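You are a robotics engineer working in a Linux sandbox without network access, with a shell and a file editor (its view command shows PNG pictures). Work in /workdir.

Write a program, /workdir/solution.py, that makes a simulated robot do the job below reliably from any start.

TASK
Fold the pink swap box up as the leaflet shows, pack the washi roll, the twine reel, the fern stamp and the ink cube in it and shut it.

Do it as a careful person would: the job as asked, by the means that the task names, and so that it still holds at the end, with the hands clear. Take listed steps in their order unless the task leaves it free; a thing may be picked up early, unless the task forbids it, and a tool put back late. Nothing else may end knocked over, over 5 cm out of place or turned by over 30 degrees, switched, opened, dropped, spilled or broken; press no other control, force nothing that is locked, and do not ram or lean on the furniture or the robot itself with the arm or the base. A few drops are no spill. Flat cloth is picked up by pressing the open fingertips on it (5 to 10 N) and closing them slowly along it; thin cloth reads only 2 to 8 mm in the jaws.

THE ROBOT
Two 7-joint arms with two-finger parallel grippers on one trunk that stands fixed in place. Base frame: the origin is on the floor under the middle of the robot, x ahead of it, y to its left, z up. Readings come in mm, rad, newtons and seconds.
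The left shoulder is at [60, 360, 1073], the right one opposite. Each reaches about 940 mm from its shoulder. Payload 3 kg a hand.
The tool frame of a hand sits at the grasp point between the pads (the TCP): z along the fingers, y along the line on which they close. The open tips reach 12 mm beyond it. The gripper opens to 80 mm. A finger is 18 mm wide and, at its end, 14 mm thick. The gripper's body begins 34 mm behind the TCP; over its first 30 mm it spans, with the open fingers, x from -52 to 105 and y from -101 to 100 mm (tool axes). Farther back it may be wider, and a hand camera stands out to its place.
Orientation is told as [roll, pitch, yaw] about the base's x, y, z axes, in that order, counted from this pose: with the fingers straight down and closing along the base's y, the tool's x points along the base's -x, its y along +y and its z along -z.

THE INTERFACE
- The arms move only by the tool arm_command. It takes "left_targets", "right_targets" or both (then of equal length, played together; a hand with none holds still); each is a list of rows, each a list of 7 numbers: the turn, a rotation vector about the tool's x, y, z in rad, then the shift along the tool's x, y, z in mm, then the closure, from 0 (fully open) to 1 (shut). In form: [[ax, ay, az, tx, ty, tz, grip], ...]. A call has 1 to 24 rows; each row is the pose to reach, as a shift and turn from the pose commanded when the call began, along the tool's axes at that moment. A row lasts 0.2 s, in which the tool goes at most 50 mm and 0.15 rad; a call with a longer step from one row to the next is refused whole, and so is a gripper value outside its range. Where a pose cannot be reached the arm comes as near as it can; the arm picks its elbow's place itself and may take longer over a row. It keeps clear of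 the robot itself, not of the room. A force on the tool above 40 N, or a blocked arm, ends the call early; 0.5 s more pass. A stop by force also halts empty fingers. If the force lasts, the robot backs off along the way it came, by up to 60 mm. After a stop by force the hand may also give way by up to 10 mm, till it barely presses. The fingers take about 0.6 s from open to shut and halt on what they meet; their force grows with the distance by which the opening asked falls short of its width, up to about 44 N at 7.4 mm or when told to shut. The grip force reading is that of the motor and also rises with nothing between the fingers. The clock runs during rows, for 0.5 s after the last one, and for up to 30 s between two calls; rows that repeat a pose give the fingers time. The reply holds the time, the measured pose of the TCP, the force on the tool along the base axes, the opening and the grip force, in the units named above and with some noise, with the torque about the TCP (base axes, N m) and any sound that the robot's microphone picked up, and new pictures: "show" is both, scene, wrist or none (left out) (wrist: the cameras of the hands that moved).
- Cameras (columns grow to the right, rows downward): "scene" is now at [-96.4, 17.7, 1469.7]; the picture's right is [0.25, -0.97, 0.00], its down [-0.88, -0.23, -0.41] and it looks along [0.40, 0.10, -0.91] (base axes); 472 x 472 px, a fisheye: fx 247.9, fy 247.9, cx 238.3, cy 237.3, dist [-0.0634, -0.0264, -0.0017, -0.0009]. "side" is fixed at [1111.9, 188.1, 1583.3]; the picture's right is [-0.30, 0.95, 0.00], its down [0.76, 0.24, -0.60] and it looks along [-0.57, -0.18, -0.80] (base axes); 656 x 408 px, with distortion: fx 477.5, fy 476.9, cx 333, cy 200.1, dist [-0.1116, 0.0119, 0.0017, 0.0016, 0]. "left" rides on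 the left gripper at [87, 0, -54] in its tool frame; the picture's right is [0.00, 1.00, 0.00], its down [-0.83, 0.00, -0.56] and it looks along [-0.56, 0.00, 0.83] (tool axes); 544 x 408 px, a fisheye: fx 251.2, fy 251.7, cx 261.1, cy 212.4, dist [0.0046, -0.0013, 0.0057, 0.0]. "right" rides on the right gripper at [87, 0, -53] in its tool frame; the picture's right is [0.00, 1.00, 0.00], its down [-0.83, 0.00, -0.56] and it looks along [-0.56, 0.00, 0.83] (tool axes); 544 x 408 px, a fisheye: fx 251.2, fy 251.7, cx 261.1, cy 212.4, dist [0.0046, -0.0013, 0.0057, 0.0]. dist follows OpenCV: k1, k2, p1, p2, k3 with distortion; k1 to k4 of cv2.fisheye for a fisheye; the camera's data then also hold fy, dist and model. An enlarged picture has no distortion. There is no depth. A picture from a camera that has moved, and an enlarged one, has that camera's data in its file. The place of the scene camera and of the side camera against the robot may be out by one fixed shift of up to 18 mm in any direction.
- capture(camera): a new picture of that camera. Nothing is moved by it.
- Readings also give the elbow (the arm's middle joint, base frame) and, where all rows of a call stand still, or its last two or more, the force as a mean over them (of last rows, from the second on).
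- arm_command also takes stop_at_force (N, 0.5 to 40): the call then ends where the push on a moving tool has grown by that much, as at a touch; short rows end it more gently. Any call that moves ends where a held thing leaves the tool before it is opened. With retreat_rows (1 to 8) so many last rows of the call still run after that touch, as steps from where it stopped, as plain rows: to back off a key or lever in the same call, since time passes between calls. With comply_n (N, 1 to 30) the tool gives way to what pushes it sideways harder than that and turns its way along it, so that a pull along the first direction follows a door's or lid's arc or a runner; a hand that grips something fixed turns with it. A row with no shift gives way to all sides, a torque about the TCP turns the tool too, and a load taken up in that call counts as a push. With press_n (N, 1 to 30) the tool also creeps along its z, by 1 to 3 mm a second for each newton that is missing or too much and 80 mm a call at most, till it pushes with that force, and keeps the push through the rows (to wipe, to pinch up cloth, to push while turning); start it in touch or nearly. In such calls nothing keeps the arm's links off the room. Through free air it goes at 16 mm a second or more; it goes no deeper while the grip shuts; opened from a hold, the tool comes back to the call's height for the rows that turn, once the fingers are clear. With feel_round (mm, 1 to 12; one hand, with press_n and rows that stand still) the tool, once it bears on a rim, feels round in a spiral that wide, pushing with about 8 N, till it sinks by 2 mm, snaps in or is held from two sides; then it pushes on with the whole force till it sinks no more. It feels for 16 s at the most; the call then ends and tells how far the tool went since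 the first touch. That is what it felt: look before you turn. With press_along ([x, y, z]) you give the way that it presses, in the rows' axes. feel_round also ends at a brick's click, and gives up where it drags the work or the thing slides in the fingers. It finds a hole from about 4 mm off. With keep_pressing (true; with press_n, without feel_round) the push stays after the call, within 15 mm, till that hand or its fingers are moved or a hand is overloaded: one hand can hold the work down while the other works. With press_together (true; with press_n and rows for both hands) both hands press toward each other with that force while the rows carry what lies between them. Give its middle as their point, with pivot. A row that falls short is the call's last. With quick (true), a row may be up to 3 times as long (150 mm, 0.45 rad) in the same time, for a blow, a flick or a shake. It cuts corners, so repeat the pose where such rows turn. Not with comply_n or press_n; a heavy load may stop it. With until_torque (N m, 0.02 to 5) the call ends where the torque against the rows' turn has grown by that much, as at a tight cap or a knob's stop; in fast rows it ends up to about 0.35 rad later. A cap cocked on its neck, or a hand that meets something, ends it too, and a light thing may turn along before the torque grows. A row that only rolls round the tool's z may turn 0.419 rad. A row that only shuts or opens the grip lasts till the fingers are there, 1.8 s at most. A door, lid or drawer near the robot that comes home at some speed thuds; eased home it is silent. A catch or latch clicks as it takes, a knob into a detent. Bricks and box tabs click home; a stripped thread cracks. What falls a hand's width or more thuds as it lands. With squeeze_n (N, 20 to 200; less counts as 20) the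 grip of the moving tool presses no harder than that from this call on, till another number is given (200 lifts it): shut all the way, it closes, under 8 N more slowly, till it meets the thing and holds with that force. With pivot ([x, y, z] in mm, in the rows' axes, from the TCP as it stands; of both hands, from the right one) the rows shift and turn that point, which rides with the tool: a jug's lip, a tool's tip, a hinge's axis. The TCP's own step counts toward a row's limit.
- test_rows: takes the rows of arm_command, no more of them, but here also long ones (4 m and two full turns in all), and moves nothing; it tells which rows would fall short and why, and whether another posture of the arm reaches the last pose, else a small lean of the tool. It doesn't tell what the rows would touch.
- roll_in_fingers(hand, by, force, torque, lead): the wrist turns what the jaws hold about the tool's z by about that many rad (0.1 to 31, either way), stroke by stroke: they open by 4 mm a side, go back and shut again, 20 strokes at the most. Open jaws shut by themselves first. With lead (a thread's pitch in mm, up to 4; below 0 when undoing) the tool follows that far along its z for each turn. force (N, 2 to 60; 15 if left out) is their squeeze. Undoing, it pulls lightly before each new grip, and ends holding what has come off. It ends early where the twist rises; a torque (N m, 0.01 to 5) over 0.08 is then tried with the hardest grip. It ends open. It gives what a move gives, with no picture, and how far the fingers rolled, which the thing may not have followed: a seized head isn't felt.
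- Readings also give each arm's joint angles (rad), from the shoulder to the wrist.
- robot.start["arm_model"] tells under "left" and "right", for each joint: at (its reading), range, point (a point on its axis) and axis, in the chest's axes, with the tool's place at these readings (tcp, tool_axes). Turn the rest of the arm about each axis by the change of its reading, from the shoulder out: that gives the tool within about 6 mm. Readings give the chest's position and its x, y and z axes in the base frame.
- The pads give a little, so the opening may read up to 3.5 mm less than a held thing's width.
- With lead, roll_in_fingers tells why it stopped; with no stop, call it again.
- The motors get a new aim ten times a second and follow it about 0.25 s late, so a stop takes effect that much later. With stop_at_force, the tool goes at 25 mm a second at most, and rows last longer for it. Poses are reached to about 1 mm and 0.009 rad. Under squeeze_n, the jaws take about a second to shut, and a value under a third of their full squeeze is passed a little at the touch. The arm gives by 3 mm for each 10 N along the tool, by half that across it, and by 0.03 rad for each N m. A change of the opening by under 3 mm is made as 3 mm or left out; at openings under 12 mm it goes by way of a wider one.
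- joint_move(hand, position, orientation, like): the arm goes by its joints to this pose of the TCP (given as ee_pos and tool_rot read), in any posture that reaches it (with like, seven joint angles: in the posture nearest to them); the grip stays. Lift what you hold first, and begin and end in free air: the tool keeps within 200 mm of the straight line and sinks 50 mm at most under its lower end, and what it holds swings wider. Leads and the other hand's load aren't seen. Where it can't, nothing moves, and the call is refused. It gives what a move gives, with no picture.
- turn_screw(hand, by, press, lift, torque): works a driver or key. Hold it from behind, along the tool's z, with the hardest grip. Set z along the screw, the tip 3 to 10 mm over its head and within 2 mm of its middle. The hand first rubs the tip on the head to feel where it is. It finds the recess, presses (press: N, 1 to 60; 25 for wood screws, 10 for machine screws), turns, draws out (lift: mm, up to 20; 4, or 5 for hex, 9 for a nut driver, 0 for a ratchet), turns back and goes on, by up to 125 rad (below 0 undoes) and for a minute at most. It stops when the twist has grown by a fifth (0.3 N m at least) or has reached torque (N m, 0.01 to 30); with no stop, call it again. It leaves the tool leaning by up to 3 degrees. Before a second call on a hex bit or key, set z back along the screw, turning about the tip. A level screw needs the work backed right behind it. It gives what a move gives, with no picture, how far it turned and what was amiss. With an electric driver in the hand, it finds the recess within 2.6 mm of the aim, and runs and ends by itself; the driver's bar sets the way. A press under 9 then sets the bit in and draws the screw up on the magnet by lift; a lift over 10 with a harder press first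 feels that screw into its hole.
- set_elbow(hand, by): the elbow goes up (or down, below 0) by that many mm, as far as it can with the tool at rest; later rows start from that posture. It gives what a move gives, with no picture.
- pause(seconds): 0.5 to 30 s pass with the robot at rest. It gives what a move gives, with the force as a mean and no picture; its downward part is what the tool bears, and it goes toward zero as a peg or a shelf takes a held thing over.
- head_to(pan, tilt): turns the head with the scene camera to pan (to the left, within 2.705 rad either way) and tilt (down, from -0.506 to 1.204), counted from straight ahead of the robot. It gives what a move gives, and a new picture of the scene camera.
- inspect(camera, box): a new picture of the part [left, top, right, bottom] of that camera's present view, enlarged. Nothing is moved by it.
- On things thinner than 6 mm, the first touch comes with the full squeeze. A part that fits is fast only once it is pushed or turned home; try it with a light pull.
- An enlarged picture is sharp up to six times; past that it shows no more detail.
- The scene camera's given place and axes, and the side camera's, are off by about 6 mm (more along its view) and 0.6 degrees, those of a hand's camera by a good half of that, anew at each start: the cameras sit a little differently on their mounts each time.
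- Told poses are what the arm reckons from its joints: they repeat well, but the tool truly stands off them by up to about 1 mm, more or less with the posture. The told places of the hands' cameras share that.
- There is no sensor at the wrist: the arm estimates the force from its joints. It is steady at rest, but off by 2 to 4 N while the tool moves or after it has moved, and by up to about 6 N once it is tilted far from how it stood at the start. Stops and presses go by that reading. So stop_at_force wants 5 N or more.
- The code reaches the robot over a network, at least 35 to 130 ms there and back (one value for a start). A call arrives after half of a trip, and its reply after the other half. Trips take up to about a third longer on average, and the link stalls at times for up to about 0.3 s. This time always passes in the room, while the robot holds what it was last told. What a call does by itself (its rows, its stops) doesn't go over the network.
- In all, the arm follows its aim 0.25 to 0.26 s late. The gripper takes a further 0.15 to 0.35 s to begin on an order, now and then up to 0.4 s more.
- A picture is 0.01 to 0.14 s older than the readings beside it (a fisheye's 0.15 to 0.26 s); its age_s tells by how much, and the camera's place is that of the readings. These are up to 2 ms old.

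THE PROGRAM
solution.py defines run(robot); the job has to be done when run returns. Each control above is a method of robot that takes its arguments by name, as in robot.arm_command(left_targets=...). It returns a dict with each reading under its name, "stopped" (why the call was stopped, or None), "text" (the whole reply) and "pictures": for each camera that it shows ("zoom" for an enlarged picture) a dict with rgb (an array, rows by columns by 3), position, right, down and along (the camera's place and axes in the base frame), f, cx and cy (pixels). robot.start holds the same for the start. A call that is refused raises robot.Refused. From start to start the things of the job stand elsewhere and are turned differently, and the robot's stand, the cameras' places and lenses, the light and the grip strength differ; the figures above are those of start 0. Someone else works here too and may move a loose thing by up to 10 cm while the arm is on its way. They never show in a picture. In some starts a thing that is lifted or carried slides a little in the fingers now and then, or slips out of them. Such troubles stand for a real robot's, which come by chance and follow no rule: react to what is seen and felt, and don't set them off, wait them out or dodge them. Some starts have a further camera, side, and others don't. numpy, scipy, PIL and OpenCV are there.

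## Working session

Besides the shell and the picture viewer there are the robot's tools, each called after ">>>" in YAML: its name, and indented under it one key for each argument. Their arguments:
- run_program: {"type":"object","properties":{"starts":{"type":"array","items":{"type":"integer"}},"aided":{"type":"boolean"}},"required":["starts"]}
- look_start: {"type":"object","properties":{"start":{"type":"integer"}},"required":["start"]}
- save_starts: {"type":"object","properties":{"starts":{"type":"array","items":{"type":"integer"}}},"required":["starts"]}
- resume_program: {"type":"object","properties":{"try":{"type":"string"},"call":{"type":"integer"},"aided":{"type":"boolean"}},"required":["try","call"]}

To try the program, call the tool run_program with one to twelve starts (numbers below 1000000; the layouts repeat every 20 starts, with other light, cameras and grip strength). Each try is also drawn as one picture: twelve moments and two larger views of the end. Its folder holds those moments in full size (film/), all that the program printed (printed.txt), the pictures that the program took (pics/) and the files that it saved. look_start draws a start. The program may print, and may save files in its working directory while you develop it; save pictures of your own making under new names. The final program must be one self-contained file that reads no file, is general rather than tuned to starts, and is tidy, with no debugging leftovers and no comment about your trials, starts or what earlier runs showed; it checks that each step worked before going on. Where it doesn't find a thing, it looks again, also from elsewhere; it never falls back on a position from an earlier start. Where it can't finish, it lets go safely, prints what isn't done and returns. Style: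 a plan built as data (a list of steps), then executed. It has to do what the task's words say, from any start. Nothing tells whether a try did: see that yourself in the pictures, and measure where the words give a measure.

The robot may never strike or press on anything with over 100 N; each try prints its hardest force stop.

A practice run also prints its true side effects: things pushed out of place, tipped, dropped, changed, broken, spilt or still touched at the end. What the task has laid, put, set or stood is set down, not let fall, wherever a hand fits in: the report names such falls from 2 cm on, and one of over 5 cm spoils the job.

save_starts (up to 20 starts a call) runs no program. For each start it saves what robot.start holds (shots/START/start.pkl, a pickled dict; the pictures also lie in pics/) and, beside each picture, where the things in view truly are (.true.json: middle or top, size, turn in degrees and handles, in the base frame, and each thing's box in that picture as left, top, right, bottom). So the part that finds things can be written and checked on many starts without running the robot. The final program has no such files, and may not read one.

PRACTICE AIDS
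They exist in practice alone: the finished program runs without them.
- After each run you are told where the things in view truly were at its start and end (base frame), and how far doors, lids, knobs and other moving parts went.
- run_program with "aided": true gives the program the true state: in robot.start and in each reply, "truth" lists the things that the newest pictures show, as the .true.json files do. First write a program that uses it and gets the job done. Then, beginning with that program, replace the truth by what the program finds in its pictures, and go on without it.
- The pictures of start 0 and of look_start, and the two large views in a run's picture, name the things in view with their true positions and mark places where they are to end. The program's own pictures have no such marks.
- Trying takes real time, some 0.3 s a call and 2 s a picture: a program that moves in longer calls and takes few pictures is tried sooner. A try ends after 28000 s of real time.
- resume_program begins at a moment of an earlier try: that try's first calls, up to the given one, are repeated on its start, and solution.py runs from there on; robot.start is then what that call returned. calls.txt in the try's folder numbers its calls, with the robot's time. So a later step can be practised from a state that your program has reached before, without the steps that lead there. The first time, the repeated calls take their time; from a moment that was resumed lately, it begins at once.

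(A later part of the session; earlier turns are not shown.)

```bash
cd /workdir; cat -n src/5_job.py | sed -n 330,634p
```

```text
   330	        away, home = sx * (98 - width / 2), sx * (FLOOR_X + 0.4 - job.attempt * 2 - width / 2)
   331	        job.fly('left', (away, 45, 22), axes, width=width, height=66)
   332	        job.go('left', (home, 45, 22), axes, step=6, dwell=2)
   333	        job.go('left', (away - sx * 8, 45, 22), axes, step=6)
   334	
   335	
   336	def on_strip(roll, reach, wall=90.0):
   337	    """The y and z of a point on the outside of the inner wall, and its normal, while it is rolled over."""
   338	    lean = wall - 90
   339	    top = vec(-FLOOR_Y - 43 * cos(wall), CARD / 2 + 43 * sin(wall))
   340	    normal = vec(-cos(lean + roll), sin(lean + roll))
   341	    point = (top + WALL_TOP * vec(sin(lean + roll / 2), cos(lean + roll / 2))
   342	             + reach * vec(sin(lean + roll), cos(lean + roll)))
   343	    return point + normal * CARD / 2, normal
   344	
   345	
   346	def raise_front_wall(job):
   347	    """Lifts the front strip from beyond the table's edge, stands it up and creases its top inward."""
   348	    axes, corner, arms = attitude(90, 0, -25), (-7, 0, 11), job.arms
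   349	    end = job.pose((0, -170, 0), axes, by=(0, 0, 0)).position
   350	    x = job.sight.edge_at(end[1]) - end[0] - 25
   351	
   352	    def lifting(angle):
   353	        edge = vec(-FLOOR_Y - 90 * cos(angle), CARD / 2 + 90 * sin(angle)) + 12 * vec(sin(25), -cos(25))
   354	        return job.pose((np.interp(angle, (40, 75), (x, -35)), *edge), axes, corner)
   355	
   356	    def rolling(roll, reach, wall=90):
   357	        return job.pose((-35, *on_strip(roll, reach, wall)[0]), axes, corner)
   358	
   359	    job.fly('right', (x, -186, 60), axes, corner, width=0)
   360	    job.press('left', (20, 45, CARD), attitude(-90), 20, 60)
   361	    job.go('right', (x, -184, -15), axes, corner, step=25)
   362	    job.go('right', (x, -167, -15), axes, corner, step=10)
   363	    arms.go('right', *map(lifting, span(0, 60, 10)), rolling(0, 36, 75), rolling(0, 36), step=8)
   364	    arms.go('right', *(rolling(r, np.interp(r, (30, 60, 90), (38, 34, 28))) for r in span(15, 90, 15)), step=6)
   365	    arms.pause(5)
   366	    arms.go('right', rolling(60, 34), job.pose((-35, -80, 85), axes, corner),
   367	            job.pose((-35, -130, 100), axes, corner), step=10)
   368	
   369	
   370	def lock_front_wall(job):
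   371	    """Rolls the inner wall down between the jaws and pushes its tabs into their slots."""
   372	    arms, down, outside = job.arms, attitude(180), -FLOOR_Y - CARD / 2
   373	
   374	    def rolling(roll, outer, lean, reach=28, wall=90):
   375	        """The inner finger leads the strip; the outer one stands at y = outer."""
   376	        point, normal = on_strip(roll, reach, wall)
   377	        closing = vec(cos(lean), -sin(lean))
   378	        if normal @ closing < 0:
   379	            point = point - 12 * closing
   380	        width = (point[0] - outer) / cos(lean)
   381	        return job.pose((0, *point), attitude(180, 0, lean), (0, -width / 2, 12), width)
   382	
   383	    job.fly('right', (0, -160, 100), attitude(180, 0, -20), width=48)
   384	    job.press('left', (12, 104, 6), attitude(-90, 0, 25), 15, 60)
   385	    stages = ((50, -175, -20, 30, 40), (55, -145, -20, 30, 60), (65, -120, -20, 30, 80), (75, -104, -20, 30, 88),
   386	              (85, -84, -20), (90, outside, -20), (105, outside, -18), (120, outside, -15),
   387	              (135, outside, -10, 31), (150, outside, -5, 34))
   388	    arms.go('right', rolling(*stages[0]), step=10)
   389	    for pair in zip(stages[::2], stages[1::2]):
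   390	        arms.go('right', *(rolling(*stage) for stage in pair), step=4, swing=2.9, dwell=2)
   391	    arms.heard = ''
   392	    for width, z in ((21, 20), (18, 20.5), (15, 21), (12, 22), (8, 22)):
   393	        job.go('right', (0, outside + max(width, 9) / 2, z), down, width=width, step=2, dwell=3)
   394	    for z in span(19, 7, 2):
   395	        job.go('right', (0, FRONT_MIDDLE, z), down, step=2, dwell=2)
   396	        if arms.heard.count('click') >= 2 or arms.force('right')[2] > 28:
   397	            break
   398	    job.go('right', (0, FRONT_MIDDLE, 21), down, step=3)
   399	    arms.jaws('right', 40)
   400	    job.rise('right', 70)
   401	    if 'click' in arms.heard:
   402	        seat_front_wall(job)
   403	    job.go('right', (-20, -170, 100), attitude(150))
   404	
   405	
   406	def seat_front_wall(job):
   407	    """Presses the top of the rolled wall level."""
   408	    job.go('right', (0, -63, 70), attitude(180), width=0, dwell=3)
   409	    job.go('right', (0, -63, 50), attitude(180))
   410	    for z in (42, 38, 35, 32):
   411	        job.go('right', (0, -63, z), attitude(180), step=3, dwell=2)
   412	        if job.arms.force('right')[2] > 24:
   413	            break
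   414	    job.go('right', (0, -63, 70), attitude(180), step=10, dwell=1)
   415	    job.arms.settle('right')
   416	
   417	
   418	def behind_lid(job, back, lid, reach, x=0.0, by=TIP):
   419	    """The left hand's pose for pushing on the outside of the lid, with back wall and lid at these angles."""
   420	    axes = attitude(-90, 0, np.interp(back, (0, 45), (25, 40)))
   421	    hinge = (x, FLOOR_Y + WALL * cos(back), CARD / 2 + WALL * sin(back))
   422	    return job.pose(against(hinge, (0, 1), back + lid, reach, axes), axes, by)
   423	
   424	
   425	def raise_back_wall(job):
   426	    """Stands the back wall up by the lid, then lays the lid back so that its flaps can be folded."""
   427	    arms, start = job.arms, attitude(-90, 0, 25)
   428	    job.fly('left', (0, 330, 60), start, width=0)
   429	    grip_front_wall(job)
   430	    level = arms.aim['right']
   431	    toe = job.pose((0, -FLOOR_Y - 1, 0), start, by=(0, 0, 0)).position
   432	    arms.go('right', level.turned(turn(*turn(z=job.sight.place[2]) @ (8, 0, 0)), toe), swing=1.7, dwell=1)
   433	    job.go('left', (0, 330, 7), start)
   434	    job.go('left', (0, 299, 7), start, step=10)
   435	    arms.go('right', level, swing=1.7, dwell=1)
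   436	    rising = [behind_lid(job, a, 0, np.interp(a, (0, 20, 50), (167, 165, 130))) for a in (5, *span(10, 90, 10))]
   437	    rising += [behind_lid(job, 90, a, 130) for a in (10, 18, 25)]
   438	    arms.go('left', *rising, step=14, dwell=2)
   439	    arms.pause(4)
   440	    arms.go('left', *rising[:3:-1], behind_lid(job, 32, 0, 130), job.pose((0, 330, 130), attitude(-90, 0, 40)), step=20)
   441	
   442	    def inside(angle):
   443	        point = (0, FLOOR_Y + 150 * cos(angle) - 12 * sin(angle), 6 + 150 * sin(angle))
   444	        return job.pose(point, attitude(-90, 0, np.interp(angle, (0, 50), (10, 0))))
   445	
   446	    job.go('left', (0, 310, 225), attitude(-90, 0, 6))
   447	    job.go('left', (0, 150, 225), attitude(-90))
   448	    arms.go('left', *map(inside, (62, 50, 40, 30, 20, 10, 0)), step=14, dwell=2)
   449	    arms.go('left', *map(inside, (10, 20, 30, 40)), step=20)
   450	    free_front_wall(job)
   451	
   452	
   453	GRIP_HEIGHT = 9                             # of the fingertips over the foot of what they hold
   454	HOVER = 62
   455	
   456	
   457	def grasp_yaw(job, item):
   458	    """The yaw of the hand, and the play of its jaws, that keep the fingers clearest of the other goods and walls."""
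   459	    sight, spot = job.sight, job.sight.spots[item.name]
   460	
   461	    def clearance(yaw, play):
   462	        inner = (item.width + play) / 2
   463	        points = spot.foot[:2] + np.array([(x, side * y) for x in (-9, 0, 9) for side in (-1, 1)
   464	                                           for y in (inner, inner + FINGER_THICKNESS)]) @ turn(z=yaw)[:2, :2].T
   465	        local = abs(sight.in_box_frame(points) - (0, 1))
   466	        gaps = [np.maximum((71 - local).min(axis=1), (local - 83).max(axis=1)).min()]
   467	        for other in ITEMS:
   468	            if other is not item:
   469	                there = sight.spots[other.name]
   470	                gaps.append(distance_to(other, there.yaw, points - there.foot[:2]).min())
   471	        return min(*gaps, play / 2)
   472	
   473	    period = item.period or 15
   474	    yaws = wrap(spot.yaw, 90, period) + np.arange(-90, 91, 15)
   475	    options = [(yaw, play) for yaw in yaws if abs(wrap(yaw - spot.yaw, 0, period)) < 1 and 0 <= yaw <= 180
   476	               for play in (16, 10, 6)]
   477	    return max(options, key=lambda option: clearance(*option) - abs(option[0] - 90) / 100)
   478	
   479	
   480	def hover_over(job, item):
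   481	    """Brings the open right hand over an item, and looks until the item is seen right below it."""
   482	    sight = job.sight
   483	    for _ in range(4):
   484	        foot, (yaw, _) = sight.spots[item.name].foot, grasp_yaw(job, item)
   485	        above = Pose(vec(*foot[:2], sight.table + HOVER + TIP[2]), attitude(yaw), FULL_OPENING)
   486	        job.arms.fly('right', above, sight.table + (CRUISE if job.arms.aim['right'].tip[2] > sight.table + 100 else HOVER))
   487	        view = sight.view('right')
   488	        if not sight.find_goods(view, [item], foot, 0) and not sight.find_goods(view, [item], foot, 128):
   489	            search_for(job, [item])
   490	        elif np.linalg.norm(sight.spots[item.name].foot - foot) < 8:
   491	            return
   492	    raise Trouble(f'the {item.name} does not stay in its place')
   493	
   494	
   495	def set_down(job, item, pose, play):
   496	    """Lowers the held item to a pose and lets go of it there."""
   497	    arms = job.arms
   498	    arms.go('right', pose._replace(position=vec(*pose.position[:2], arms.aim['right'].position[2])), step=30, dwell=1)
   499	    arms.settle('right')
   500	    job.before_touching()
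   501	    arms.go('right', pose.raised(-6), stop_at_force=6)
   502	    if arms.measured('right').position[2] > pose.position[2] + 14:
   503	        raise Trouble(f'the {item.name} met something on its way down')
   504	    arms.carrying = False
   505	    arms.jaws('right', item.width + play)
   506	    arms.go('right', pose.raised(HOVER - GRIP_HEIGHT), step=15, squeeze_n=200)
   507	
   508	
   509	def pack(job, item):
   510	    """Takes an item from where it stands and sets it down in its corner of the box."""
   511	    arms, sight = job.arms, job.sight
   512	    hover_over(job, item)
   513	    if job.holds(item):
   514	        return
   515	    spot, (yaw, play) = sight.spots[item.name], grasp_yaw(job, item)
   516	    hold = Pose(spot.foot + (GRIP_HEIGHT + TIP[2]) * UP, attitude(yaw))
   517	    arms.go('right', hold.raised(item.height)._replace(width=item.width + play), dwell=3)
   518	    if not arms.go('right', hold, stop_at_force=8):
   519	        raise Trouble(f'the fingers met something beside the {item.name}')
   520	    arms.jaws('right', 0, squeeze_n=20)
   521	    if abs(arms.opening('right') - item.width + 0.5) > 4:
   522	        raise Trouble(f'the {item.name} is not in the jaws')
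   523	    slot_yaw = wrap(item.slot_yaw, yaw if item.period else 100, 180)
   524	    goal = job.pose((*item.slot, CARD + GRIP_HEIGHT), attitude(slot_yaw))
   525	    arms.carrying = True
   526	    try:
   527	        arms.go('right', hold.raised(RIM + 8), step=20)
   528	        set_down(job, item, goal, 6)
   529	    except Trouble as trouble:
   530	        if 'left the tool' in str(trouble):
   531	            sight.spots[item.name] = spot._replace(foot=vec(*arms.measured('right').position[:2], spot.foot[2]))
   532	            job.let_go()
   533	            job.untouched = False
   534	            search_for(job, [item])
   535	        else:
   536	            job.untouched = False
   537	            job.rise('right', RIM + 20)
   538	            set_down(job, item, hold, play)
   539	        raise
   540	    arms.jaws('right', FULL_OPENING)
   541	    if not sight.find_goods(sight.view('right'), [item], goal.position, 0, least=0.45):
   542	        search_for(job, [item])
   543	
   544	
   545	def on_lid(lid, reach, off):
   546	    """The y and z of a point reach from the lid's crease and off its outside, with the back wall up."""
   547	    return vec(FLOOR_Y - reach * sin(lid) + off * cos(lid), CARD / 2 + WALL + reach * cos(lid) + off * sin(lid))
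   548	
   549	
   550	def guide_wings_in(job):
   551	    """Brings the lid over, squeezes both wings inward and lowers them between the sides."""
   552	    arms, inner, near = job.arms, 19.0, attitude(33, -30, -10)
   553	    one_finger = (0, -(FULL_OPENING + FINGER_THICKNESS) / 2, 12)
   554	    x = inner - FINGER_THICKNESS / 2
   555	
   556	    def astride(lid, width, roll=24, lean=5):
   557	        """One left finger holds the lid's ridge down, the other stands outside the far wing."""
   558	        point = on_lid(lid, LID_LENGTH, 0) + (2, 1.6)
   559	        return job.pose((inner, *point), attitude(-90, roll, lean), (0, -width / 2, 12), width)
   560	
   561	    def beside(lid, out):
   562	        """The right fingers stand outside the near wing."""
   563	        corner = (*np.sign(near[0, :2]) * (FINGER_WIDTH / 2, FINGER_THICKNESS), 12)
   564	        return job.pose((-out, *on_lid(lid, 116, -19)), near, corner, 0)
   565	
   566	    back, lid = job.angle['back wall'], job.angle['lid']
   567	    end = FLOOR_Y + WALL * cos(back) + LID_LENGTH * cos(back + lid)
   568	    job.fly('left', (x, end + 40, 60), attitude(-90, 0, 25), one_finger, FULL_OPENING)
   569	    job.press('right', (0, FRONT_MIDDLE - 1, RIM), attitude(90, 0, -30), 15, 56, by=(8, 0, 12))
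   570	    job.go('left', (x, end + 40, 7), attitude(-90, 0, 25), one_finger)
   571	    job.go('left', (x, end + 6, 7), attitude(-90, 0, 25), one_finger, step=10)
   572	    way = [(a, 0, np.interp(a, (5, 50), (139, 130))) for a in (5, *span(10, 90, 10))]
   573	    way += [(90, 10, 130), (90, 20, 132), (90, 30, 134), (90, 38, 136)]
   574	    arms.go('left', *(behind_lid(job, *w, x, one_finger) for w in way), step=12, dwell=2)
   575	    arms.go('left', astride(41, 80, 0, 38), astride(41, 80, 0, 15), astride(41, 80), step=6, dwell=1)
   576	    job.rise('right', 62)
   577	    job.go('right', (0, -120, 70), attitude(90, 0, -30))
   578	    job.go('right', (-110, -110, 110), attitude(52, -20, -15), width=0)
   579	    arms.go('right', beside(41, 115), dwell=1)
   580	    arms.settle('right')
   581	    arms.go('right', beside(41, 92))
   582	    for width, out in ((68, 80), (52, 64)):
   583	        arms.move({'left': [astride(41, width)], 'right': [beside(41, out)]}, step=3, dwell=3)
   584	    for angles in ((44, 47), (50, 53), (56, 59, 62)):
   585	        arms.move({'left': [astride(a, 52) for a in angles], 'right': [beside(a, 64) for a in angles]},
   586	                  step=4, dwell=2)
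   587	        if arms.force('left')[2] > 12:
   588	            break
   589	    arms.move({'left': [astride(angles[-1], 72)], 'right': [beside(angles[-1], 92)]}, step=5, dwell=2)
   590	    job.go('right', (-120, -130, CRUISE), attitude(50, -10, -10))
   591	    job.rise('left')
   592	
   593	
   594	def shut_lid(job):
   595	    """Lowers the lid with the left hand while the right one leads the tuck in behind the front wall."""
   596	    arms, guide, corner = job.arms, attitude(90, 0, -38), (-FINGER_WIDTH / 2, 0, 12)
   597	
   598	    def cupping(lid):
   599	        """One finger stands behind the back wall, the other lies on the lid."""
   600	        behind = vec(FLOOR_Y + CARD / 2 + 0.5, 33)
   601	        points = np.array([on_lid(lid, reach, CARD / 2) for reach in span(30, 100, 0.1)])
   602	        y, z = behind - points[np.argmin(abs(np.linalg.norm(points - behind, axis=1) - FULL_OPENING))]
   603	        return job.pose((0, *behind), attitude(0, 0, np.degrees(np.arctan2(-z, y))),
   604	                        (0, FULL_OPENING / 2, 12), FULL_OPENING)
   605	
   606	    def leading(lid):
   607	        reach, slope = np.interp(lid, (68, 80), (18, 8)), 90 + lid + 98
   608	        point = on_lid(lid, LID_LENGTH, 0) + reach * vec(cos(slope), sin(slope))
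   609	        return job.pose((0, *point + CARD / 2 * vec(sin(slope), -cos(slope))), guide, corner)
   610	
   611	    now = job.angle['lid']
   612	    first = cupping(now - 4)
   613	    behind = turn(z=job.sight.place[2]) @ (0, 12, 0)
   614	    if now < 80:
   615	        job.fly('right', (0, -115, 70), guide, corner, width=0)
   616	    arms.fly('left', first._replace(position=first.position + 2 * behind + 50 * UP), job.sight.table + CRUISE)
   617	    job.before_touching()
   618	    arms.go('left', first._replace(position=first.position + behind), first, step=8)
   619	    if now < 80:
   620	        now = max(now, 68)
   621	        arms.go('left', cupping(now), step=5, dwell=1)
   622	        job.go('right', (0, -100, 66), guide, corner)
   623	        arms.go('right', leading(now), step=4, dwell=2)
   624	        angles = span(now, 81, 3)[1:]
   625	        arms.move({'left': [cupping(a) for a in angles], 'right': [leading(a) for a in angles]}, step=2, dwell=2)
   626	        arms.go('right', job.pose((0, -100, 75), guide, corner), job.pose((0, -150, 110), guide, corner))
   627	    for lid in (85, 90, 94):
   628	        arms.go('left', cupping(lid), step=3, dwell=2)
   629	        if arms.force('left')[2] > 18:
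   630	            break
   631	    last = arms.aim['left']
   632	    arms.go('left', last._replace(position=last.position + behind / 2 + 8 * UP), step=5)
   633	
   634	
```

```bash
cd /workdir; cat src/4b_sight.py src/4c_goods.py; cat t2.py; cat src/dev_log.py src/dev_tail.py src/dev_quiet.py
```

```text
def search_blank(views, table, middle, half, step):
    """The x, y and yaw at which the flat blank covers most pink, and the share of it that is pink."""
    tops = np.array([view.from_above(np.where(view.hidden, np.nan, view.pink), vec(*middle[:2], table + CARD), half, step)
                     for view in views])
    pink = (np.nansum(tops, axis=0) / np.maximum(np.isfinite(tops).sum(axis=0), 1)).astype(np.float32)
    grid = np.arange(-round(312 / step), round(312 / step) + 1) * step
    best = (-1.0, None)
    for yaw in span(-60, 60, step / 2):
        flat = np.dstack(np.meshgrid(grid, grid)) @ turn(z=yaw)[:2, :2] + FLAT_ORIGIN
        mask = np.minimum(cv2.remap(FLAT_BLANK, flat.astype(np.float32), None, cv2.INTER_NEAREST), 1)
        _, share, _, spot = cv2.minMaxLoc(cv2.filter2D(pink, -1, mask / mask.sum(), borderType=cv2.BORDER_CONSTANT))
        if share > best[0]:
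            best = share, vec(*middle[:2] + vec(*spot) * step - half, yaw)
    return best[::-1]


def track_box(views, table, guesses, loose):
    """The state of the box that explains the pictures best, and the share of its edges that fit."""
    unit = np.eye(len(guesses[0]))
    creases = [3 + CREASES.index(name) for name in loose]

    def moves(mm, degrees=0):
        shifts = [unit[0] * mm, unit[1] * mm, unit[2] * mm / 3, (unit[2] + unit[0]) * mm / 3]
        bends = [unit[k] for k in creases] + [unit[k] - unit[k + 1] for k in creases if k + 1 in creases]
        return shifts + [bend * degrees for bend in bends if degrees]

    def rough(state):
        return overlap(views, Shape(state, table))

    def fine(state):
        doubt = min(np.minimum(abs(state - guess)[creases], 30).sum() for guess in guesses)
        return likeness(views, Shape(state, table)) - 3 * doubt

    def scan(score, state, step):
        for k in creases:
            trials = [state + unit[k] * (angle - state[k]) for angle in span(-36, 135, step)]
            state = max([state] + trials, key=score)
        return state

    def approach(guess):
        state = climb(rough, guess, moves(18) + moves(6) + moves(2))
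        return climb(fine, scan(fine, state, 9), moves(2, 5))

    state = max(map(approach, guesses), key=fine)
    state = climb(fine, scan(fine, state, 4.5), moves(1, 2))
    spread = np.r_[3, 3, 1, np.full(len(CREASES), 1.0)]
    spread[creases] = 3
    state, shares = fit_edges(views, state, spread, lambda numbers: Shape(numbers, table), (3, 2))
    return state, min(shares)


def find_edge(views, table, place):
    """A point and the yaw of the table's near edge: the line of strongest colour step before the blank."""
    half = 330
    middle, offsets = vec(place[0] - 250, place[1] - 40, table), np.arange(-half, half + 1)
    total, count = np.zeros((2, len(offsets), len(offsets)), np.float32)
    for view in views:
        top = np.log(view.from_above(view.rgb, middle, half) + 20)
        step = np.tanh(2 * np.linalg.norm(np.roll(top, -2, axis=1) - np.roll(top, 2, axis=1), axis=2))
        card = cv2.dilate((view.from_above(view.pink, middle, half) > 0).astype(np.uint8), np.ones((11, 11)))
        usable = np.isfinite(step) & (card == 0) & (middle[0] + offsets < view.position[0] - 10)
        total += np.where(usable, step, 0)
        count += usable
    best = 0.0, None, None
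    for yaw in span(-12, 12, 0.25):
        shear = np.array([[1, np.tan(np.radians(yaw)), -half * np.tan(np.radians(yaw))], [0, 1, 0]])
        sums, counts = (cv2.warpAffine(image, shear, image.shape).sum(axis=0) for image in (total, count))
        line = np.convolve(sums / (counts + 150), (1, 2, 3, 2, 1), 'same') / 9 * (abs(offsets) < 160)
        if line.max() > best[0]:
            best = line.max(), middle[:2] + (offsets[line.argmax()], 0), yaw
    if best[0] < 0.25:
        raise Trouble("the table's edge is not to be seen")
    return best[1:]


# ---------------------------------------------------------------------------------------------- what is known

CAMERAS = HANDS + ('scene',)
USUAL_TABLE_HEIGHT = 750.0                  # only where the search begins
GOOD_MATCH = 0.62


class Sight:
    """What the cameras have told of the table, the box and the goods."""

    def __init__(self, robot, arms):
        self.robot, self.arms = robot, arms
        self.mounts = dict.fromkeys(CAMERAS, np.zeros(6))
        self.window = None                  # the part of the scene camera's picture that is enlarged
        self.last_scene = None
        self.table = USUAL_TABLE_HEIGHT
        self.edge_point = self.edge_yaw = self.tray_end = None
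        self.place = None                   # x, y and yaw of the box's floor
        self.angles = dict.fromkeys(CREASES, 0.0)
        self.spots = {}

    def edge_at(self, y):
        return self.edge_point[0] - (y - self.edge_point[1]) * np.tan(np.radians(self.edge_yaw))

    def in_box_frame(self, points):
        return (points[..., :2] - self.place[:2]) @ turn(z=self.place[2])[:2, :2]

    def ground_at(self, point):
        return BOX_PINK if np.all(abs(self.in_box_frame(point)) < (FLOOR_X, FLOOR_Y)) else (0, 0, 0)

    def shift_box(self, place):
        """Takes the box to be at a new place, and with it what stands in it."""
        for name, spot in self.spots.items():
            local = self.in_box_frame(spot.foot)
            if np.all(abs(local) < (FLOOR_X, FLOOR_Y)):
                foot = vec(*place[:2] + turn(z=place[2])[:2, :2] @ local, spot.foot[2])
                self.spots[name] = Spot(foot, spot.yaw + place[2] - self.place[2])
        self.place = place

    def view(self, camera):
        if camera in HANDS:
            picture = self.robot.capture(camera=camera)['pictures'][camera]
            blinds = gripper_blinds(self.arms.measured(camera))
        else:
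            picture = self.robot.inspect(camera=camera, box=self.window)['pictures']['zoom']
            blinds = [disc for hand in HANDS
                      for disc in arm_blinds(self.arms.measured(hand), self.arms.elbow(hand), picture)]
        return View(picture, camera, self.mounts[camera], blinds)

    def spot_blank(self):
        """Finds the blank roughly, turning the head as needed, and picks the window round the work."""
        for pan, tilt in ((0.2, 0.95), (0.7, 0.95), (-0.4, 0.95), (0.2, 0.6)):
            view = View(self.robot.head_to(pan=pan, tilt=tilt)['pictures']['scene'], 'scene', np.zeros(6))
            place, share = search_blank([view], self.table, (650, 0), 700, 5)
            if share > 0.2:
                break
        else:
            raise Trouble('the pink blank is not to be seen')
        self.place = place
        corners = view.project(np.array([(place[0] + x, y, self.table) for x in (-290, 170)
                                         for y in (min(place[1], 60) - 200, max(place[1], 200) + 340)]))
        self.window = [int(v) for corner in (corners.min(axis=0), corners.max(axis=0))
                       for v in np.clip(corner, 0, view.rgb.shape[1::-1])]

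    def calibrate(self, views, table_is_felt=False):
        """Fits the blank's place, the table's height and the cameras' mounts to views of the flat blank."""
        def build(numbers):
            self.mounts = dict(zip(CAMERAS, numbers[4:].reshape(-1, 6)))
            for view in views:
                view.remount(self.mounts[view.camera])
            return Shape(np.r_[numbers[:3], np.zeros(len(CREASES))], numbers[3])

        numbers = np.r_[self.place, self.table, np.concatenate(list(self.mounts.values()))]
        spread = np.r_[20, 20, 10, 0.01 if table_is_felt else 20, [3, 3, 3, 0.4, 0.4, 0.4] * 2, 12, 12, 12, 1, 1, 1]
        if not table_is_felt:
            close = [view for view in views if view.camera in HANDS]
            numbers[:3], _ = search_blank(close, self.table, self.place, 450, 3)
            unit = np.eye(len(numbers))
            moves = [unit[k] * size for size in (6, 2) for k in range(4)]
            numbers = climb(lambda trial: overlap(close, build(trial)), numbers, moves)
            moves = [unit[k] * size for size in (6, 2) for k in (-6, -5, -4)]
            numbers = climb(lambda trial: overlap([v for v in views if v not in close], build(trial)), numbers, moves)
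        numbers, shares = fit_edges(views, numbers, spread, build)
        if min(shares) < 0.5:
            raise Trouble('the pictures do not agree on where the blank lies')
        self.place, self.table = numbers[:3], numbers[3]
        self.last_scene = views[-1]

    def find_box(self, loose, expected):
        """Updates the box's place and the loose creases; expected holds the angles that were aimed at."""
        views = [self.view(camera) for camera in CAMERAS]
        guesses = [np.r_[self.place, list(angles.values())] for angles in (self.angles, self.angles | expected)]
        state, self.fit = track_box(views, self.table, guesses, loose)
        self.shift_box(state[:3])
        self.angles = dict(zip(CREASES, state[3:]))
        self.last_scene = views[-1]

    def check_box_stayed(self):
        """Makes sure that no pink has turned up where the last look showed none."""
        before, now = self.last_scene, self.view('scene')
        possible = cv2.dilate(((before.pink > -0.3) | before.hidden).astype(np.uint8), np.ones((9, 9)))
        self.stray = cv2.erode(((now.pink > 0.6) & (possible == 0)).astype(np.uint8), np.ones((2, 2))).sum()
        if self.stray > 200:
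            raise Trouble('the box has been moved')

    def find_goods(self, view, items, middle, half, least=GOOD_MATCH):
        """Notes where these items stand, as far as the view shows them. Returns the names of those found."""
        fits = {item.name: find_item(view, item, self.table, middle, half, self.ground_at) for item in items}
        found = {name: spot for name, (score, spot) in fits.items() if score > least}
        self.spots.update(found)
        return set(found)
# ---------------------------------------------------------------------------------------------- the goods in pictures

TINTS = np.array([[2.5, -2.5, 0], [0, -2.5, 2.5], [1 / 3, 1 / 3, 1 / 3]], np.float32).T
TEMPLATE_HALF = 54


def distance_to(item, yaw, points):
    """How far points that are counted from an item's middle lie outside its outline."""
    if not item.period:
        return np.linalg.norm(points, axis=-1) - item.width / 2
    return (abs(points @ turn(z=yaw)[:2, :2]) - (item.length / 2, item.width / 2)).max(axis=-1)


def paint_item(item, yaw, step, ground, eye):
    """An item and a margin of ground as seen from eye, drawn on the plane of its top, and their mask."""
    points = np.dstack(np.meshgrid(*[np.arange(-TEMPLATE_HALF, TEMPLATE_HALF + step / 2, step)] * 2))
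    body = np.min([distance_to(item, yaw, points + (points - eye[:2]) * depth / eye[2])
                   for depth in span(0, item.height, 4)], axis=0)
    layers = [(body + 1, item.looks.side), (distance_to(item, yaw, points), item.looks.top)]
    for a, b, angle, colour in item.looks.marks:
        layers.append((b * (np.linalg.norm(points @ turn(z=yaw + angle)[:2, :2] / (a, b), axis=2) - 1), colour))
    picture = np.zeros(3) + ground
    for distance, colour in layers:
        picture = picture + np.clip(0.5 - distance / 2, 0, 1)[..., None] * (colour - picture)
    return (picture @ TINTS).astype(np.float32), (body < 5).astype(np.float32)


def match_item(view, item, top, half, step, yaws, ground):
    """The best fit of an item round a point at the height of its top: its score up to 1, place and yaw."""
    image = np.log(view.from_above(view.rgb, top, half + TEMPLATE_HALF, step) + 20) @ TINTS
    unseen = np.isnan(image[..., 0])
    image[unseen] = 0
    best = -1.0, top, 0.0

    def sums(values, weights):
        return cv2.matchTemplate(values.astype(np.float32), weights, cv2.TM_CCORR)

    for yaw in yaws:
        template, mask = paint_item(item, yaw, step, ground, view.position - top)
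        mask /= mask.sum()
        template -= np.tensordot(mask, template)
        variance = sums((image ** 2).sum(axis=2), mask) - sum(sums(image[..., k], mask) ** 2 for k in range(3))
        score = 2 * sums(image, template * mask[..., None]) / (variance + np.tensordot(mask, template ** 2).sum())
        score[sums(unseen, mask) > 0.08] = -1
        _, value, _, spot = cv2.minMaxLoc(score)
        if value > best[0]:
            best = value, top + vec(*vec(*spot) * step - half, 0), yaw
    return best


def find_item(view, item, table, middle, half, ground_at):
    """Where an item stands within about half of a point of the table, and the score of that fit."""
    tiles = np.arange(-(half // 64), half // 64 + 1) * 64
    tops = [vec(middle[0] + x, middle[1] + y, table + FOOT + item.height) for x in tiles for y in tiles]
    yaws = np.arange(0, item.period or 1, 15)
    _, top, yaw = max((match_item(view, item, top, 36, 2, yaws, ground_at(top)) for top in tops),
                      key=lambda fit: fit[0])
    yaws = yaw + span(-12, 12, 1.5) if item.period else yaws
    score, top, yaw = match_item(view, item, top, 5, 0.5, yaws, ground_at(top))
    return score, Spot(top - item.height * UP, yaw)


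# kinematic check of the whole plan on a layout
import sys,numpy as np,traceback
import fake as F
from lay import truth
src=''.join(open('src/'+f).read() for f in('1_head.py','2_arms.py','3_model.py','4a_view.py','4c_goods.py','4b_sight.py','5_job.py','6_plan.py'))
G={}; exec(compile(src,'steps_all','exec'),G); globals().update({k:v for k,v in G.items() if k[0]!='_'})
class R(F.Fake):
    class Refused(Exception): pass
    def joint_move(s,hand,like,**k):
        s.q[hand]=F.iks(hand,*s.cmd[hand],like)[0]; return s.reply()
    def arm_command(s,left_targets=None,right_targets=None,**kw):
        T={h:t for h,t in(('left',left_targets),('right',right_targets)) if t}; c0=dict(s.cmd); worst=(999,); err=(0,); lim=(9,); leaf=(999,); reach=(0,)
        for i in range(len(next(iter(T.values())))):
            moved=False
            for h in T:
                r=T[h][i]; p,Rm=c0[h]; new=(p+Rm@F.V(*r[3:6]),Rm@F.Rot.from_rotvec(r[:3]).as_matrix()); s.w[h]=80*(1-r[6])
                d=np.linalg.norm(new[0]-s.cmd[h][0]); a=F.Rot.from_matrix(s.cmd[h][1].T@new[1]).magnitude()
                assert d<50 and a<0.15,(d,a)
                if d<1e-6 and a<1e-6: continue
                s.cmd[h]=new; s.acc[h]+=d+300*a
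                if s.acc[h]<25 and i<len(T[h])-1: continue
                s.acc[h]=0; moved=True
                pp,RR=s.cmd[h]; dv=RR.T@(F.V(60,360 if h=='left' else -360,1073)-(pp-207*RR[:,2])); rc=np.hypot(np.hypot(*dv[:2])-88,dv[2]); reach=max(reach,(round(rc),h))
                if rc>694: pp=pp-(rc-694)*(pp-F.V(60,360 if h=='left' else -360,pp[2]))/np.linalg.norm((pp-F.V(60,360 if h=='left' else -360,pp[2])))
                q0=s.q[h]; s.q[h],e=F.iks(h,pp,RR,s.q[h])
                if e>20: s.q[h]=F.ik(h,pp,RR,F.V(*F.AM[h]['at']),60)[0]
                err=max(err,(round(e),h)); rg=F.V(*F.AM[h]['range']); m=np.minimum(s.q[h]-rg[:,0],rg[:,1]-s.q[h]); lim=min(lim,(round(float(m.min()),2),h,int(m.argmin())+1))
                for x in F.spheres(h,s.q[h],s.w[h]):
                    z=np.clip(x[2]-760,0,246); z=np.clip(z+.43*(x[0]-(s.edge+285+z*.57)),0,246); leaf=min(leaf,(round(np.hypot(s.edge+285+z*.57-x[0],x[2]-760-z)-x[3]),h,x[4]))
            if moved: worst=min(worst,F.gap(s.q['left'],s.q['right'],s.w['left'],s.w['right']))
            s.t+=.2
        s.t+=.5
        bad=[f'reach {reach}']*(reach[0]>690)+[f'gap {worst}']*(worst[0]<GAP)+[f'err {err}']*(err[0]>2)+[f'lim {lim}']*(lim[0]<0.04)+[f'leaf {leaf}']*(leaf[0]<25)
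        if bad:
            fr=[f for f in traceback.extract_stack() if 'steps' in f.filename and f.name not in('go','move','fly','jaws','bear','rise','press')][-1]
            m=f"   {s.step}|{fr.name}:{fr.lineno} {'/'.join(T)} "+' '.join(bad)
            key=(s.step,fr.name,fr.lineno)
            if key!=s.lastm: print(m.replace("'","")[:150]); s.lastm=key
        r=s.reply()
        if kw.get('squeeze_n',200)<200: r['right_width']=s.fakew
        return r
import os; GAP=int(os.environ.get('GAP',20))
EDGES={2:480,5:358,10:558,14:458,15:508,19:498}
for k in map(int,sys.argv[1].split(',')):
    T=truth(k); edge=T['box leaflet']['centre'][0]-357 if 'box leaflet' in T else EDGES[k]; b=T['pink swap box']; edge-=7
    c=np.mean([T[i.name]['centre'] for i in ITEMS],0); y=T['washi roll']['yaw']
    r=R(); r.acc={'left':0,'right':0}; r.edge=edge; r.step='survey'; r.lastm=''; job=Job(r); s=job.sight
    s.table=760.; s.edge_yaw=0; s.edge_point=vec(edge,0); s.tray_end=c[1]+85*(abs(cos(y))+abs(sin(y))); s.place=vec(*b['centre'][:2],b['yaw'])
    for n in('spot_blank','view','calibrate','find_box','check_box_stayed'): setattr(s,n,lambda *a,**k:None)
    s.spots={i.name:Spot(vec(*T[i.name]['centre'][:2],763.5),T[i.name]['yaw']) for i in ITEMS}
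    s.find_goods=lambda v,items,*a,**k:{i.name for i in items}
    G['find_edge']=lambda *a:(vec(edge,0),0)
    print('LAYOUT',k,'edge',edge,'stations',[job.station(n)[:2].round().tolist() for n in STATIONS])
    only=sys.argv[2:] 
    if not only or 'survey' in only: survey(job); s.table=760.; search_for(job,ITEMS); job.stand_back()
    for st in PLAN:
        r.step=st.name[:22]; r.fakew=st.arguments[0].width if st.act is pack else 9.4
        if st.is_done(job): continue
        go=not only or any(o in st.name for o in only)
        if go:
            if only: job.stand_back()
            try: st.act(job,*st.arguments)
            except Trouble as t: print('   trouble',st.name,t)
        if st.act is drag_blank and go and not st.is_done(job): job.stand_back(); st.act(job,*st.arguments)
        if st.act in(drag_blank,move_box): s.shift_box(job.station(*st.arguments))
        if st.act is pack: s.spots[st.arguments[0].name]=Spot(job.pose((*st.arguments[0].slot,3),attitude(0)).tip,0)
        s.angles.update({n:g[1] for n,g in st.goal.items()})
        if 'back ears in' in st.name: s.angles['far side']=70
        if 'raise the front' in st.name: s.angles['front wall']=50
        if st.act is raise_back_wall: s.angles.update({'back wall':7,'lid':6})
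        if go: job.stand_back()
    print('   time',round(r.t))

# ---- development: compare sight with the truth
import pickle,time as _time
TN={'pink swap box '+k:v for k,v in {'right side':'far side','left side':'near side','right back ear':'far back ear','left back ear':'near back ear','right front ear':'far front ear','left front ear':'near front ear','front wall':'front wall','wall top':'wall top','inner wall':'inner wall','back wall':'back wall','lid':'lid','lid flap':'tuck','right lid wing':'far wing','left lid wing':'near wing'}.items()}
def things(r):
    t=r.get('truth') or []
    return {x['name']:x for x in (t['things'] if isinstance(t,dict) else t)}
def true_place(F):
    M={'back wall':(0,79),'front wall':(0,-79),'left side':(-74,0.5),'right side':(74,0.5)}
    b=F['pink swap box']; A=[(0,0)];B=[b['centre'][:2]]
    for k,v in M.items():
        if 'pink swap box '+k in F: A.append(v);B.append(F['pink swap box '+k]['pivot'][:2])
    A=np.array(A,float);B=np.array(B,float); a=A-A.mean(0); c=B-B.mean(0)
    yaw=np.degrees(np.arctan2((a[:,0]*c[:,1]-a[:,1]*c[:,0]).sum(),(a*c).sum())) if len(A)>1 else b['yaw']
    yaw=np.clip(yaw,b['yaw']-.5,b['yaw']+.5)
    return vec(*(B.mean(0)-turn(z=yaw)[:2,:2]@A.mean(0)),yaw)
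class Spy:
    def __init__(s,r): s.r=r; s.F={}
    def __getattr__(s,k):
        f=getattr(s.r,k)
        if k not in('capture','inspect'): return f
        def g(**a):
            x=f(**a); s.F.update(things(x)); return x
        return g
OVERRIDE=True; LOG=dict(n=0,views=[])
_vinit=View.__init__
def vinit(self,picture,camera,mount,blinds=()):
    _vinit(self,picture,camera,mount,blinds); self.args=(dict(picture),camera,np.array(mount),[np.array(b) for b in blinds]); LOG['views'].append(self.args)
View.__init__=vinit
def dump(s,tag,**k):
    LOG['n']+=1; pickle.dump(dict(views=LOG['views'],truth=s.robot.F,table=s.table,place=s.place,angles=s.angles,mounts=s.mounts,**k),open(f"v{LOG['n']:02d}_{tag}.pkl",'wb')); LOG['views']=[]; s.robot.F={}
_sinit=Sight.__init__
def sinit(self,robot,arms): _sinit(self,Spy(robot),arms)
Sight.__init__=sinit
_cal=Sight.calibrate
def cal(s,views,table_is_felt=False):
    F=s.robot.F; p0=s.place.copy()
    try: _cal(s,views,table_is_felt)
    finally:
        if 'pink swap box' in F: print('   calib from',p0-true_place(F),'err',s.place-true_place(F),'z %.1f'%s.table,*s.mounts.values())
        if not table_is_felt: dump(s,'calib',p0=p0); s.robot.F=F
Sight.calibrate=cal
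_fb=Sight.find_box
def fb(s,loose,expected):
    s.robot.F={}; LOG['views']=[]; before=np.r_[s.place,list(s.angles.values())]; t=_time.process_time(); _fb(s,loose,expected); F=s.robot.F; t=_time.process_time()-t
    T={TN[k]:v['now'] for k,v in F.items() if k in TN}; tp=true_place(F) if 'pink swap box' in F else None
    print(f'   v{LOG["n"]+1}',s.place,'' if tp is None else s.place-tp,f'fit {s.fit:.2f} {t:.0f}s',' '.join(f'{k.replace(" ","_")}={v:.0f}'+(f'({T[k]:.0f})' if k in T else '') for k,v in s.angles.items() if k in loose or abs(v-T.get(k,v))>8))
    dump(s,'box',before=before,loose=loose,expected=expected,tp=tp,T=T)
    if OVERRIDE:
        bad=[k for k in T if abs(T[k]-s.angles[k])>9 and k not in('wall top','inner wall')]
        if tp is not None and np.any(abs(tp-s.place)>(5,5,2.5)): bad.append('place')
        if bad:
            print('   OVERRIDE',bad); s.angles.update(T)
            if tp is not None: s.shift_box(tp)
Sight.find_box=fb
_fi=find_item
def find_item(view,item,*a):
    sc,sp=_fi(view,item,*a); t=CUR[0].sight.robot.F.get(item.name)
    LOG.setdefault('line',[]).append(f'{item.name[0]} {sc:.2f}'+(f' {sp.foot[:2]-t["centre"][:2]}'+(f' {wrap(sp.yaw-t["yaw"],0,item.period):.0f}' if item.period else '')+(f' tilt {t["tilt"]}' if t.get('tilt') else '') if t else ' -'))
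    return sc,sp
_fg=Sight.find_goods
def fg(s,view,items,middle,half,**k):
    r=_fg(s,view,items,middle,half,**k); print(f'   v{LOG["n"]+1} goods',half,*LOG.pop('line',[])); dump(s,'goods',middle=middle,half=half); return r
Sight.find_goods=fg
_cb=Sight.check_box_stayed
def cb(s):
    try: _cb(s)
    finally:
        if s.stray>30: print('   stray',s.stray); LOG['views']=[s.last_scene.args,LOG['views'][-1]]; dump(s,'stray')
Sight.check_box_stayed=cb
_ft=PLAN[1].act
def ft(job):
    s=job.sight; print('   edge',s.edge_at(150).round(1),s.edge_yaw); _ft(job); print('   tray_end %.0f'%s.tray_end)
object.__setattr__(PLAN[1],'act',ft)

# ---- development logging
np.set_printoptions(precision=1,suppress=True,linewidth=200)
_move=Arms.move; _carry=carry_out; CUR=[None]; TRACE=[]
def move(self,paths,*a,**k):
    import traceback
    fr=[f for f in traceback.extract_stack()[:-1] if f.name not in('go','move','fly','jaws','bear','rise','press')][-1]
    try: return _move(self,paths,*a,**k)
    finally:
        r=self.reply; J=CUR[0]; line=f"{r['t']:.1f} {fr.name}:{fr.lineno}"
        for h in paths:
            m=self.measured(h); pl=J.sight.place if J.sight.place is not None else np.zeros(3); Q=turn(z=pl[2]).T
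            line+=f" {h[0]} {Q@(m.tip-vec(pl[0],pl[1],J.sight.table))} F{Q@self.force(h)} w{r[h+'_width']}"
        ex=[l for l in r['text'].split('\n') if 'out of reach' in l or l.startswith('heard')]
        if r['stopped']: ex.append(r['stopped'][:70])
        if any('out of reach' in l for l in ex): print('   !!',fr.name,fr.lineno,ex,np.round(r['left_joint angles'],2).tolist(),np.round(r['right_joint angles'],2).tolist())
        TRACE.append(line+' '+' '.join(ex)); open('trace.txt','w').write('\n'.join(TRACE))
Arms.move=move
_init=Job.__init__
def init(self,robot): _init(self,robot); CUR[0]=self
Job.__init__=init
def carry_out(job,step):
    if not step.is_done(job): print(f"{job.arms.reply['t']:.0f} {step.name}"); TRACE.append('== '+step.name)
    return _carry(job,step)
import builtins as _b
def print(*a,**k):
    with open('log.txt','a') as f: _b.print(*a,file=f)
    if str(a[0]).startswith(('Trouble','Not done','The box','Cannot')): _b.print(*a)
```

```bash
cd /workdir; cat runs/056_start144/log.txt | tail -30; grep -n -A45 "== roll the front" runs/056_start144/trace.txt | cut -c1-150 | head -70
```

```text
   calib from [ 1.3 -0.6 -0.1] err [ 1.2 -0.6 -0.1] z 760.3 [ 2.2 -1.7 -0.4  0.1 -0.2 -0.2] [ 4.2  0.5  1.8  0.2  0.3 -0.4] [-1.9  3.2 24.1 -0.2 -0.5 -0.7]
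54 find the goods
   edge 451.3 -0.25
   v2 goods 128 w 0.86 [0.5 0. ] t 0.87 [-0.5  0. ] f 0.86 [1.  0.5] -1 i 0.81 [0.5 0.5] -1
   tray_end -2
   v3 [581.2 231.6  24.9] [ 0.6 -0.4 -0. ] fit 0.92 1s 
65 bring the blank to the edge of the table
   v4 [498.8 204.1   3.4] [ 0.8 -0.8 -0.3] fit 0.93 1s 
   v5 [491.8 204.7   0.8] [ 0.4 -0.3 -0.3] fit 0.93 1s 
130 fold the far side up
   v6 [486.5 207.4   4.5] [ 0.6 -0.5 -0. ] fit 0.93 3s far_side=82 far_front_ear=1(-0) far_back_ear=2(-0)
182 fold the near side up
   v7 [494.7 207.1   6.5] [ 0.7 -0.2 -0.1] fit 0.94 3s near_side=83 near_front_ear=0(-1) near_back_ear=1
238 fold the front ears in
   v8 [494.8 207.2   6.6] [ 0.8  0.  -0. ] fit 0.94 4s far_side=70 near_side=72 far_front_ear=85(87) near_front_ear=87(88)
291 fold the back ears in
   v9 [495.2 208.4   6.6] [ 0.2 -0.3  0.1] fit 0.89 4s far_side=71 near_side=71 far_back_ear=90 near_back_ear=91
344 square the sides
   v10 [495.5 209.1   6.6] [ 0.5 -0.1 -0.7] fit 0.90 2s far_side=83 near_side=84
377 bring the front to the edge of the table
   v11 [488.6 204.7   2.2] [ 0.2  0.7 -0.3] fit 0.89 1s 
410 raise the front wall
   v12 [490.  204.9   2.2] [ 0.  -0.1  0.1] fit 0.90 3s front_wall=46(47) wall_top=50(42) inner_wall=-1(10)
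449 roll the front wall over and lock it
   v13 [489.6 204.9   2. ] [ 0.6 -0.1 -0.2] fit 0.83 5s front_wall=51(52) wall_top=52(54) inner_wall=61(61) far_side=84 near_side=84
Trouble in "roll the front wall over and lock it": stopped in row 5 (right hand): the force on the tool passed its limit at 40 N (the readings are from after the stop); the commanded pose is now the measured one
   v14 [490.4 228.9   1.7] [ 0.8  0.9 -0.1] fit 0.81 4s front_wall=50(52) wall_top=52(52) inner_wall=56(57) far_side=82 near_side=82
Trouble in "roll the front wall over and lock it": stopped in row 3 (right hand): the force on the tool passed its limit at 40 N (the readings are from after the stop); the commanded pose is now the measured one
   v15 [490.8 240.2   1.6] [ 0.5  0.2 -0.2] fit 0.89 4s front_wall=50(52) wall_top=50(51) inner_wall=56(56) far_side=82 near_side=82
Not done: roll the front wall over and lock it; bring the lid within reach; raise the back wall; keep the lid at the edge of the table; fold the far wing in; fold the tuck in; fold the near wing in; move the box onto the table; pack the washi roll; pack the twine reel; pack the fern stamp; pack the ink cube; move the box between the hands; bring the lid over, wings inside; shut the lid, tuck inside
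194:== roll the front wall over and lock it
195-456.4 lock_front_wall:1216 r [   0.7 -160.   149.9] F[-0.1 -1.7  2. ] w47.1 
196-457.6 lock_front_wall:1216 r [  -0.  -160.4  100. ] F[-1.3 -2.3  4.4] w47.1 
197-459.2 lock_front_wall:1217 l [ 11.9 104.  148.7] F[-0.4  1.7  0. ] w59.9 
198-460.4 lock_front_wall:1217 l [ 12.2 104.3  60.3] F[-1.3 -0.3  0.7] w59.9 
199-461.9 lock_front_wall:1217 l [ 12.5 104.1  11.8] F[-0.7  0.5  0.6] w59.9 
200-463.4 lock_front_wall:1217 l [ 12.5 104.7   6.8] F[-1.   0.9  0.7] w59.9 stopped in row 5 (left hand): the force on the tool changed by as much
201-465.4 lock_front_wall:1217 l [ 12.6 104.7   6.4] F[-4.4 -0.2 14.9] w60.1 
202-467.1 lock_front_wall:1221 r [  -0.2 -150.4   51.1] F[-0.  -1.2  2.2] w50.1 
203-469.9 lock_front_wall:1223 r [   0.1 -122.9   60.9] F[-1.7 -2.4 -0.3] w46.9 
204-473.5 lock_front_wall:1223 r [ -0.1 -77.1  49.8] F[-2.4 -2.5  1.9] w57.5 
205-475.3 lock_front_wall:1223 r [  0.4 -63.8  45.4] F[-1.8 -1.5  3.5] w36.3 
206-477.1 lock_front_wall:1223 r [  0.5 -64.6  33.5] F[-1.2 -0.6  7.6] w33.5 
207-479.3 lock_front_wall:1223 r [  1.  -68.   19.5] F[-0.1 -1.1  5. ] w25.5 stopped in row 6 (right hand): the held thing left the tool; the comma
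208-481.1 lock_front_wall:1226 r [  0.4 -70.3  20. ] F[ 0.3 -1.2  3.4] w20.5 
209-482.5 lock_front_wall:1226 r [  0.5 -70.8  20.4] F[-0.1  0.8  3.1] w19.8 
210-484.4 lock_front_wall:1226 r [  0.4 -72.2  21.7] F[0.1 2.4 3.3] w17.7 
211-486.3 lock_front_wall:1226 r [  0.3 -72.8  22.7] F[0.7 4.7 3.5] w15.9 
212-487.7 lock_front_wall:1226 r [  0.3 -73.9  23.6] F[0.2 3.2 4.2] w13.3 
213-489.1 lock_front_wall:1228 r [  0.1 -74.7  19.9] F[0.2 2.4 3.8] w12.3 
214-490.3 lock_front_wall:1228 r [  0.1 -74.6  19.9] F[-1.1  1.2  8. ] w12.3 
215-491.5 lock_front_wall:1228 r [  0.1 -74.6  19.9] F[-2.2 -0.1 12.5] w12.3 
216-492.7 lock_front_wall:1228 r [  0.1 -74.4  19.9] F[-3.6 -1.5 16.3] w12.2 
217-493.9 lock_front_wall:1228 r [  0.1 -74.4  19.9] F[-5.7 -3.7 21.2] w12.2 
218-495.1 lock_front_wall:1228 r [  0.1 -74.4  19.9] F[-6.5 -4.7 24.5] w12.2 
219-496.4 lock_front_wall:1228 r [  0.4 -74.3  19.4] F[-7.3 -6.1 27.5] w12.3 
220-498.7 lock_front_wall:1231 r [  0.2 -76.2  20.1] F[0.6 0.7 1.2] w9.4 
221-500.5 lock_front_wall:1232 r [  0.1 -75.8  21.4] F[-0.8  0.8  2.2] w40.6 
222-501.7 lock_front_wall:1233 r [  0.3 -75.9  69.9] F[0.1 0.2 1.6] w40.4 
223-503.3 lock_front_wall:1236 r [ -20.  -169.8   99.9] F[1.6 0.5 2.6] w40.4 
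224-505.1 stand_back:907 l [ 12.8 104.1 144.4] F[-1.1  0.  -0.6] w59.9 
225-506.3 stand_back:907 r [ -19.5 -170.3  150. ] F[-0.2  0.5  2.8] w40.4 
226-507.3 stand_back:909 l [ 12.7 103.9 149.9] F[-1.3  0.6 -0.3] w59.9 
227-508.9 stand_back:909 l [ -0.3 240.5 160.6] F[ 0.3 -0.   0. ] w80.0 
228-511.5 stand_back:909 r [   0.2 -179.4  160.4] F[-1.2 -2.2  1.3] w80.0 
229-520.5 lock_front_wall:1216 r [  -0.3 -160.7  149.1] F[-1.3  0.1  2. ] w47.1 
230-521.7 lock_front_wall:1216 r [  -0.2 -160.4   99.2] F[ 0.3 -1.6  2.1] w47.1 
231-523.3 lock_front_wall:1217 l [ 12.3 102.8 149.7] F[-0.9  1.3  0.2] w59.8 
232-524.5 lock_front_wall:1217 l [ 12.1 103.5  60.5] F[-1.4  0.4 -0.3] w59.8 
233-526.1 lock_front_wall:1217 l [ 12.1 104.6  12. ] F[-0.2 -0.2  1. ] w59.8 
234-527.8 lock_front_wall:1217 l [ 11.6 104.7   6.6] F[-0.3  1.1  1.4] w59.8 stopped in row 6 (left hand): the force on the tool changed by as much
235-529.8 lock_front_wall:1217 l [ 11.7 104.6   6.3] F[-3.8 -0.3 14.7] w59.7 
236-531.4 lock_front_wall:1221 r [  -0.4 -151.7   51.9] F[-2.2 -0.9  1.7] w50.1 
237-534.3 lock_front_wall:1223 r [  -1.  -123.1   60.2] F[-1.9 -2.  -0.2] w47.1 
238-537.9 lock_front_wall:1223 r [ -0.9 -77.4  49.8] F[-0.8 -3.4  2.1] w59.1 
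239-539.7 lock_front_wall:1223 r [ -0.1 -62.9  52. ] F[-2.5 -4.7 16.4] w35.1 
```

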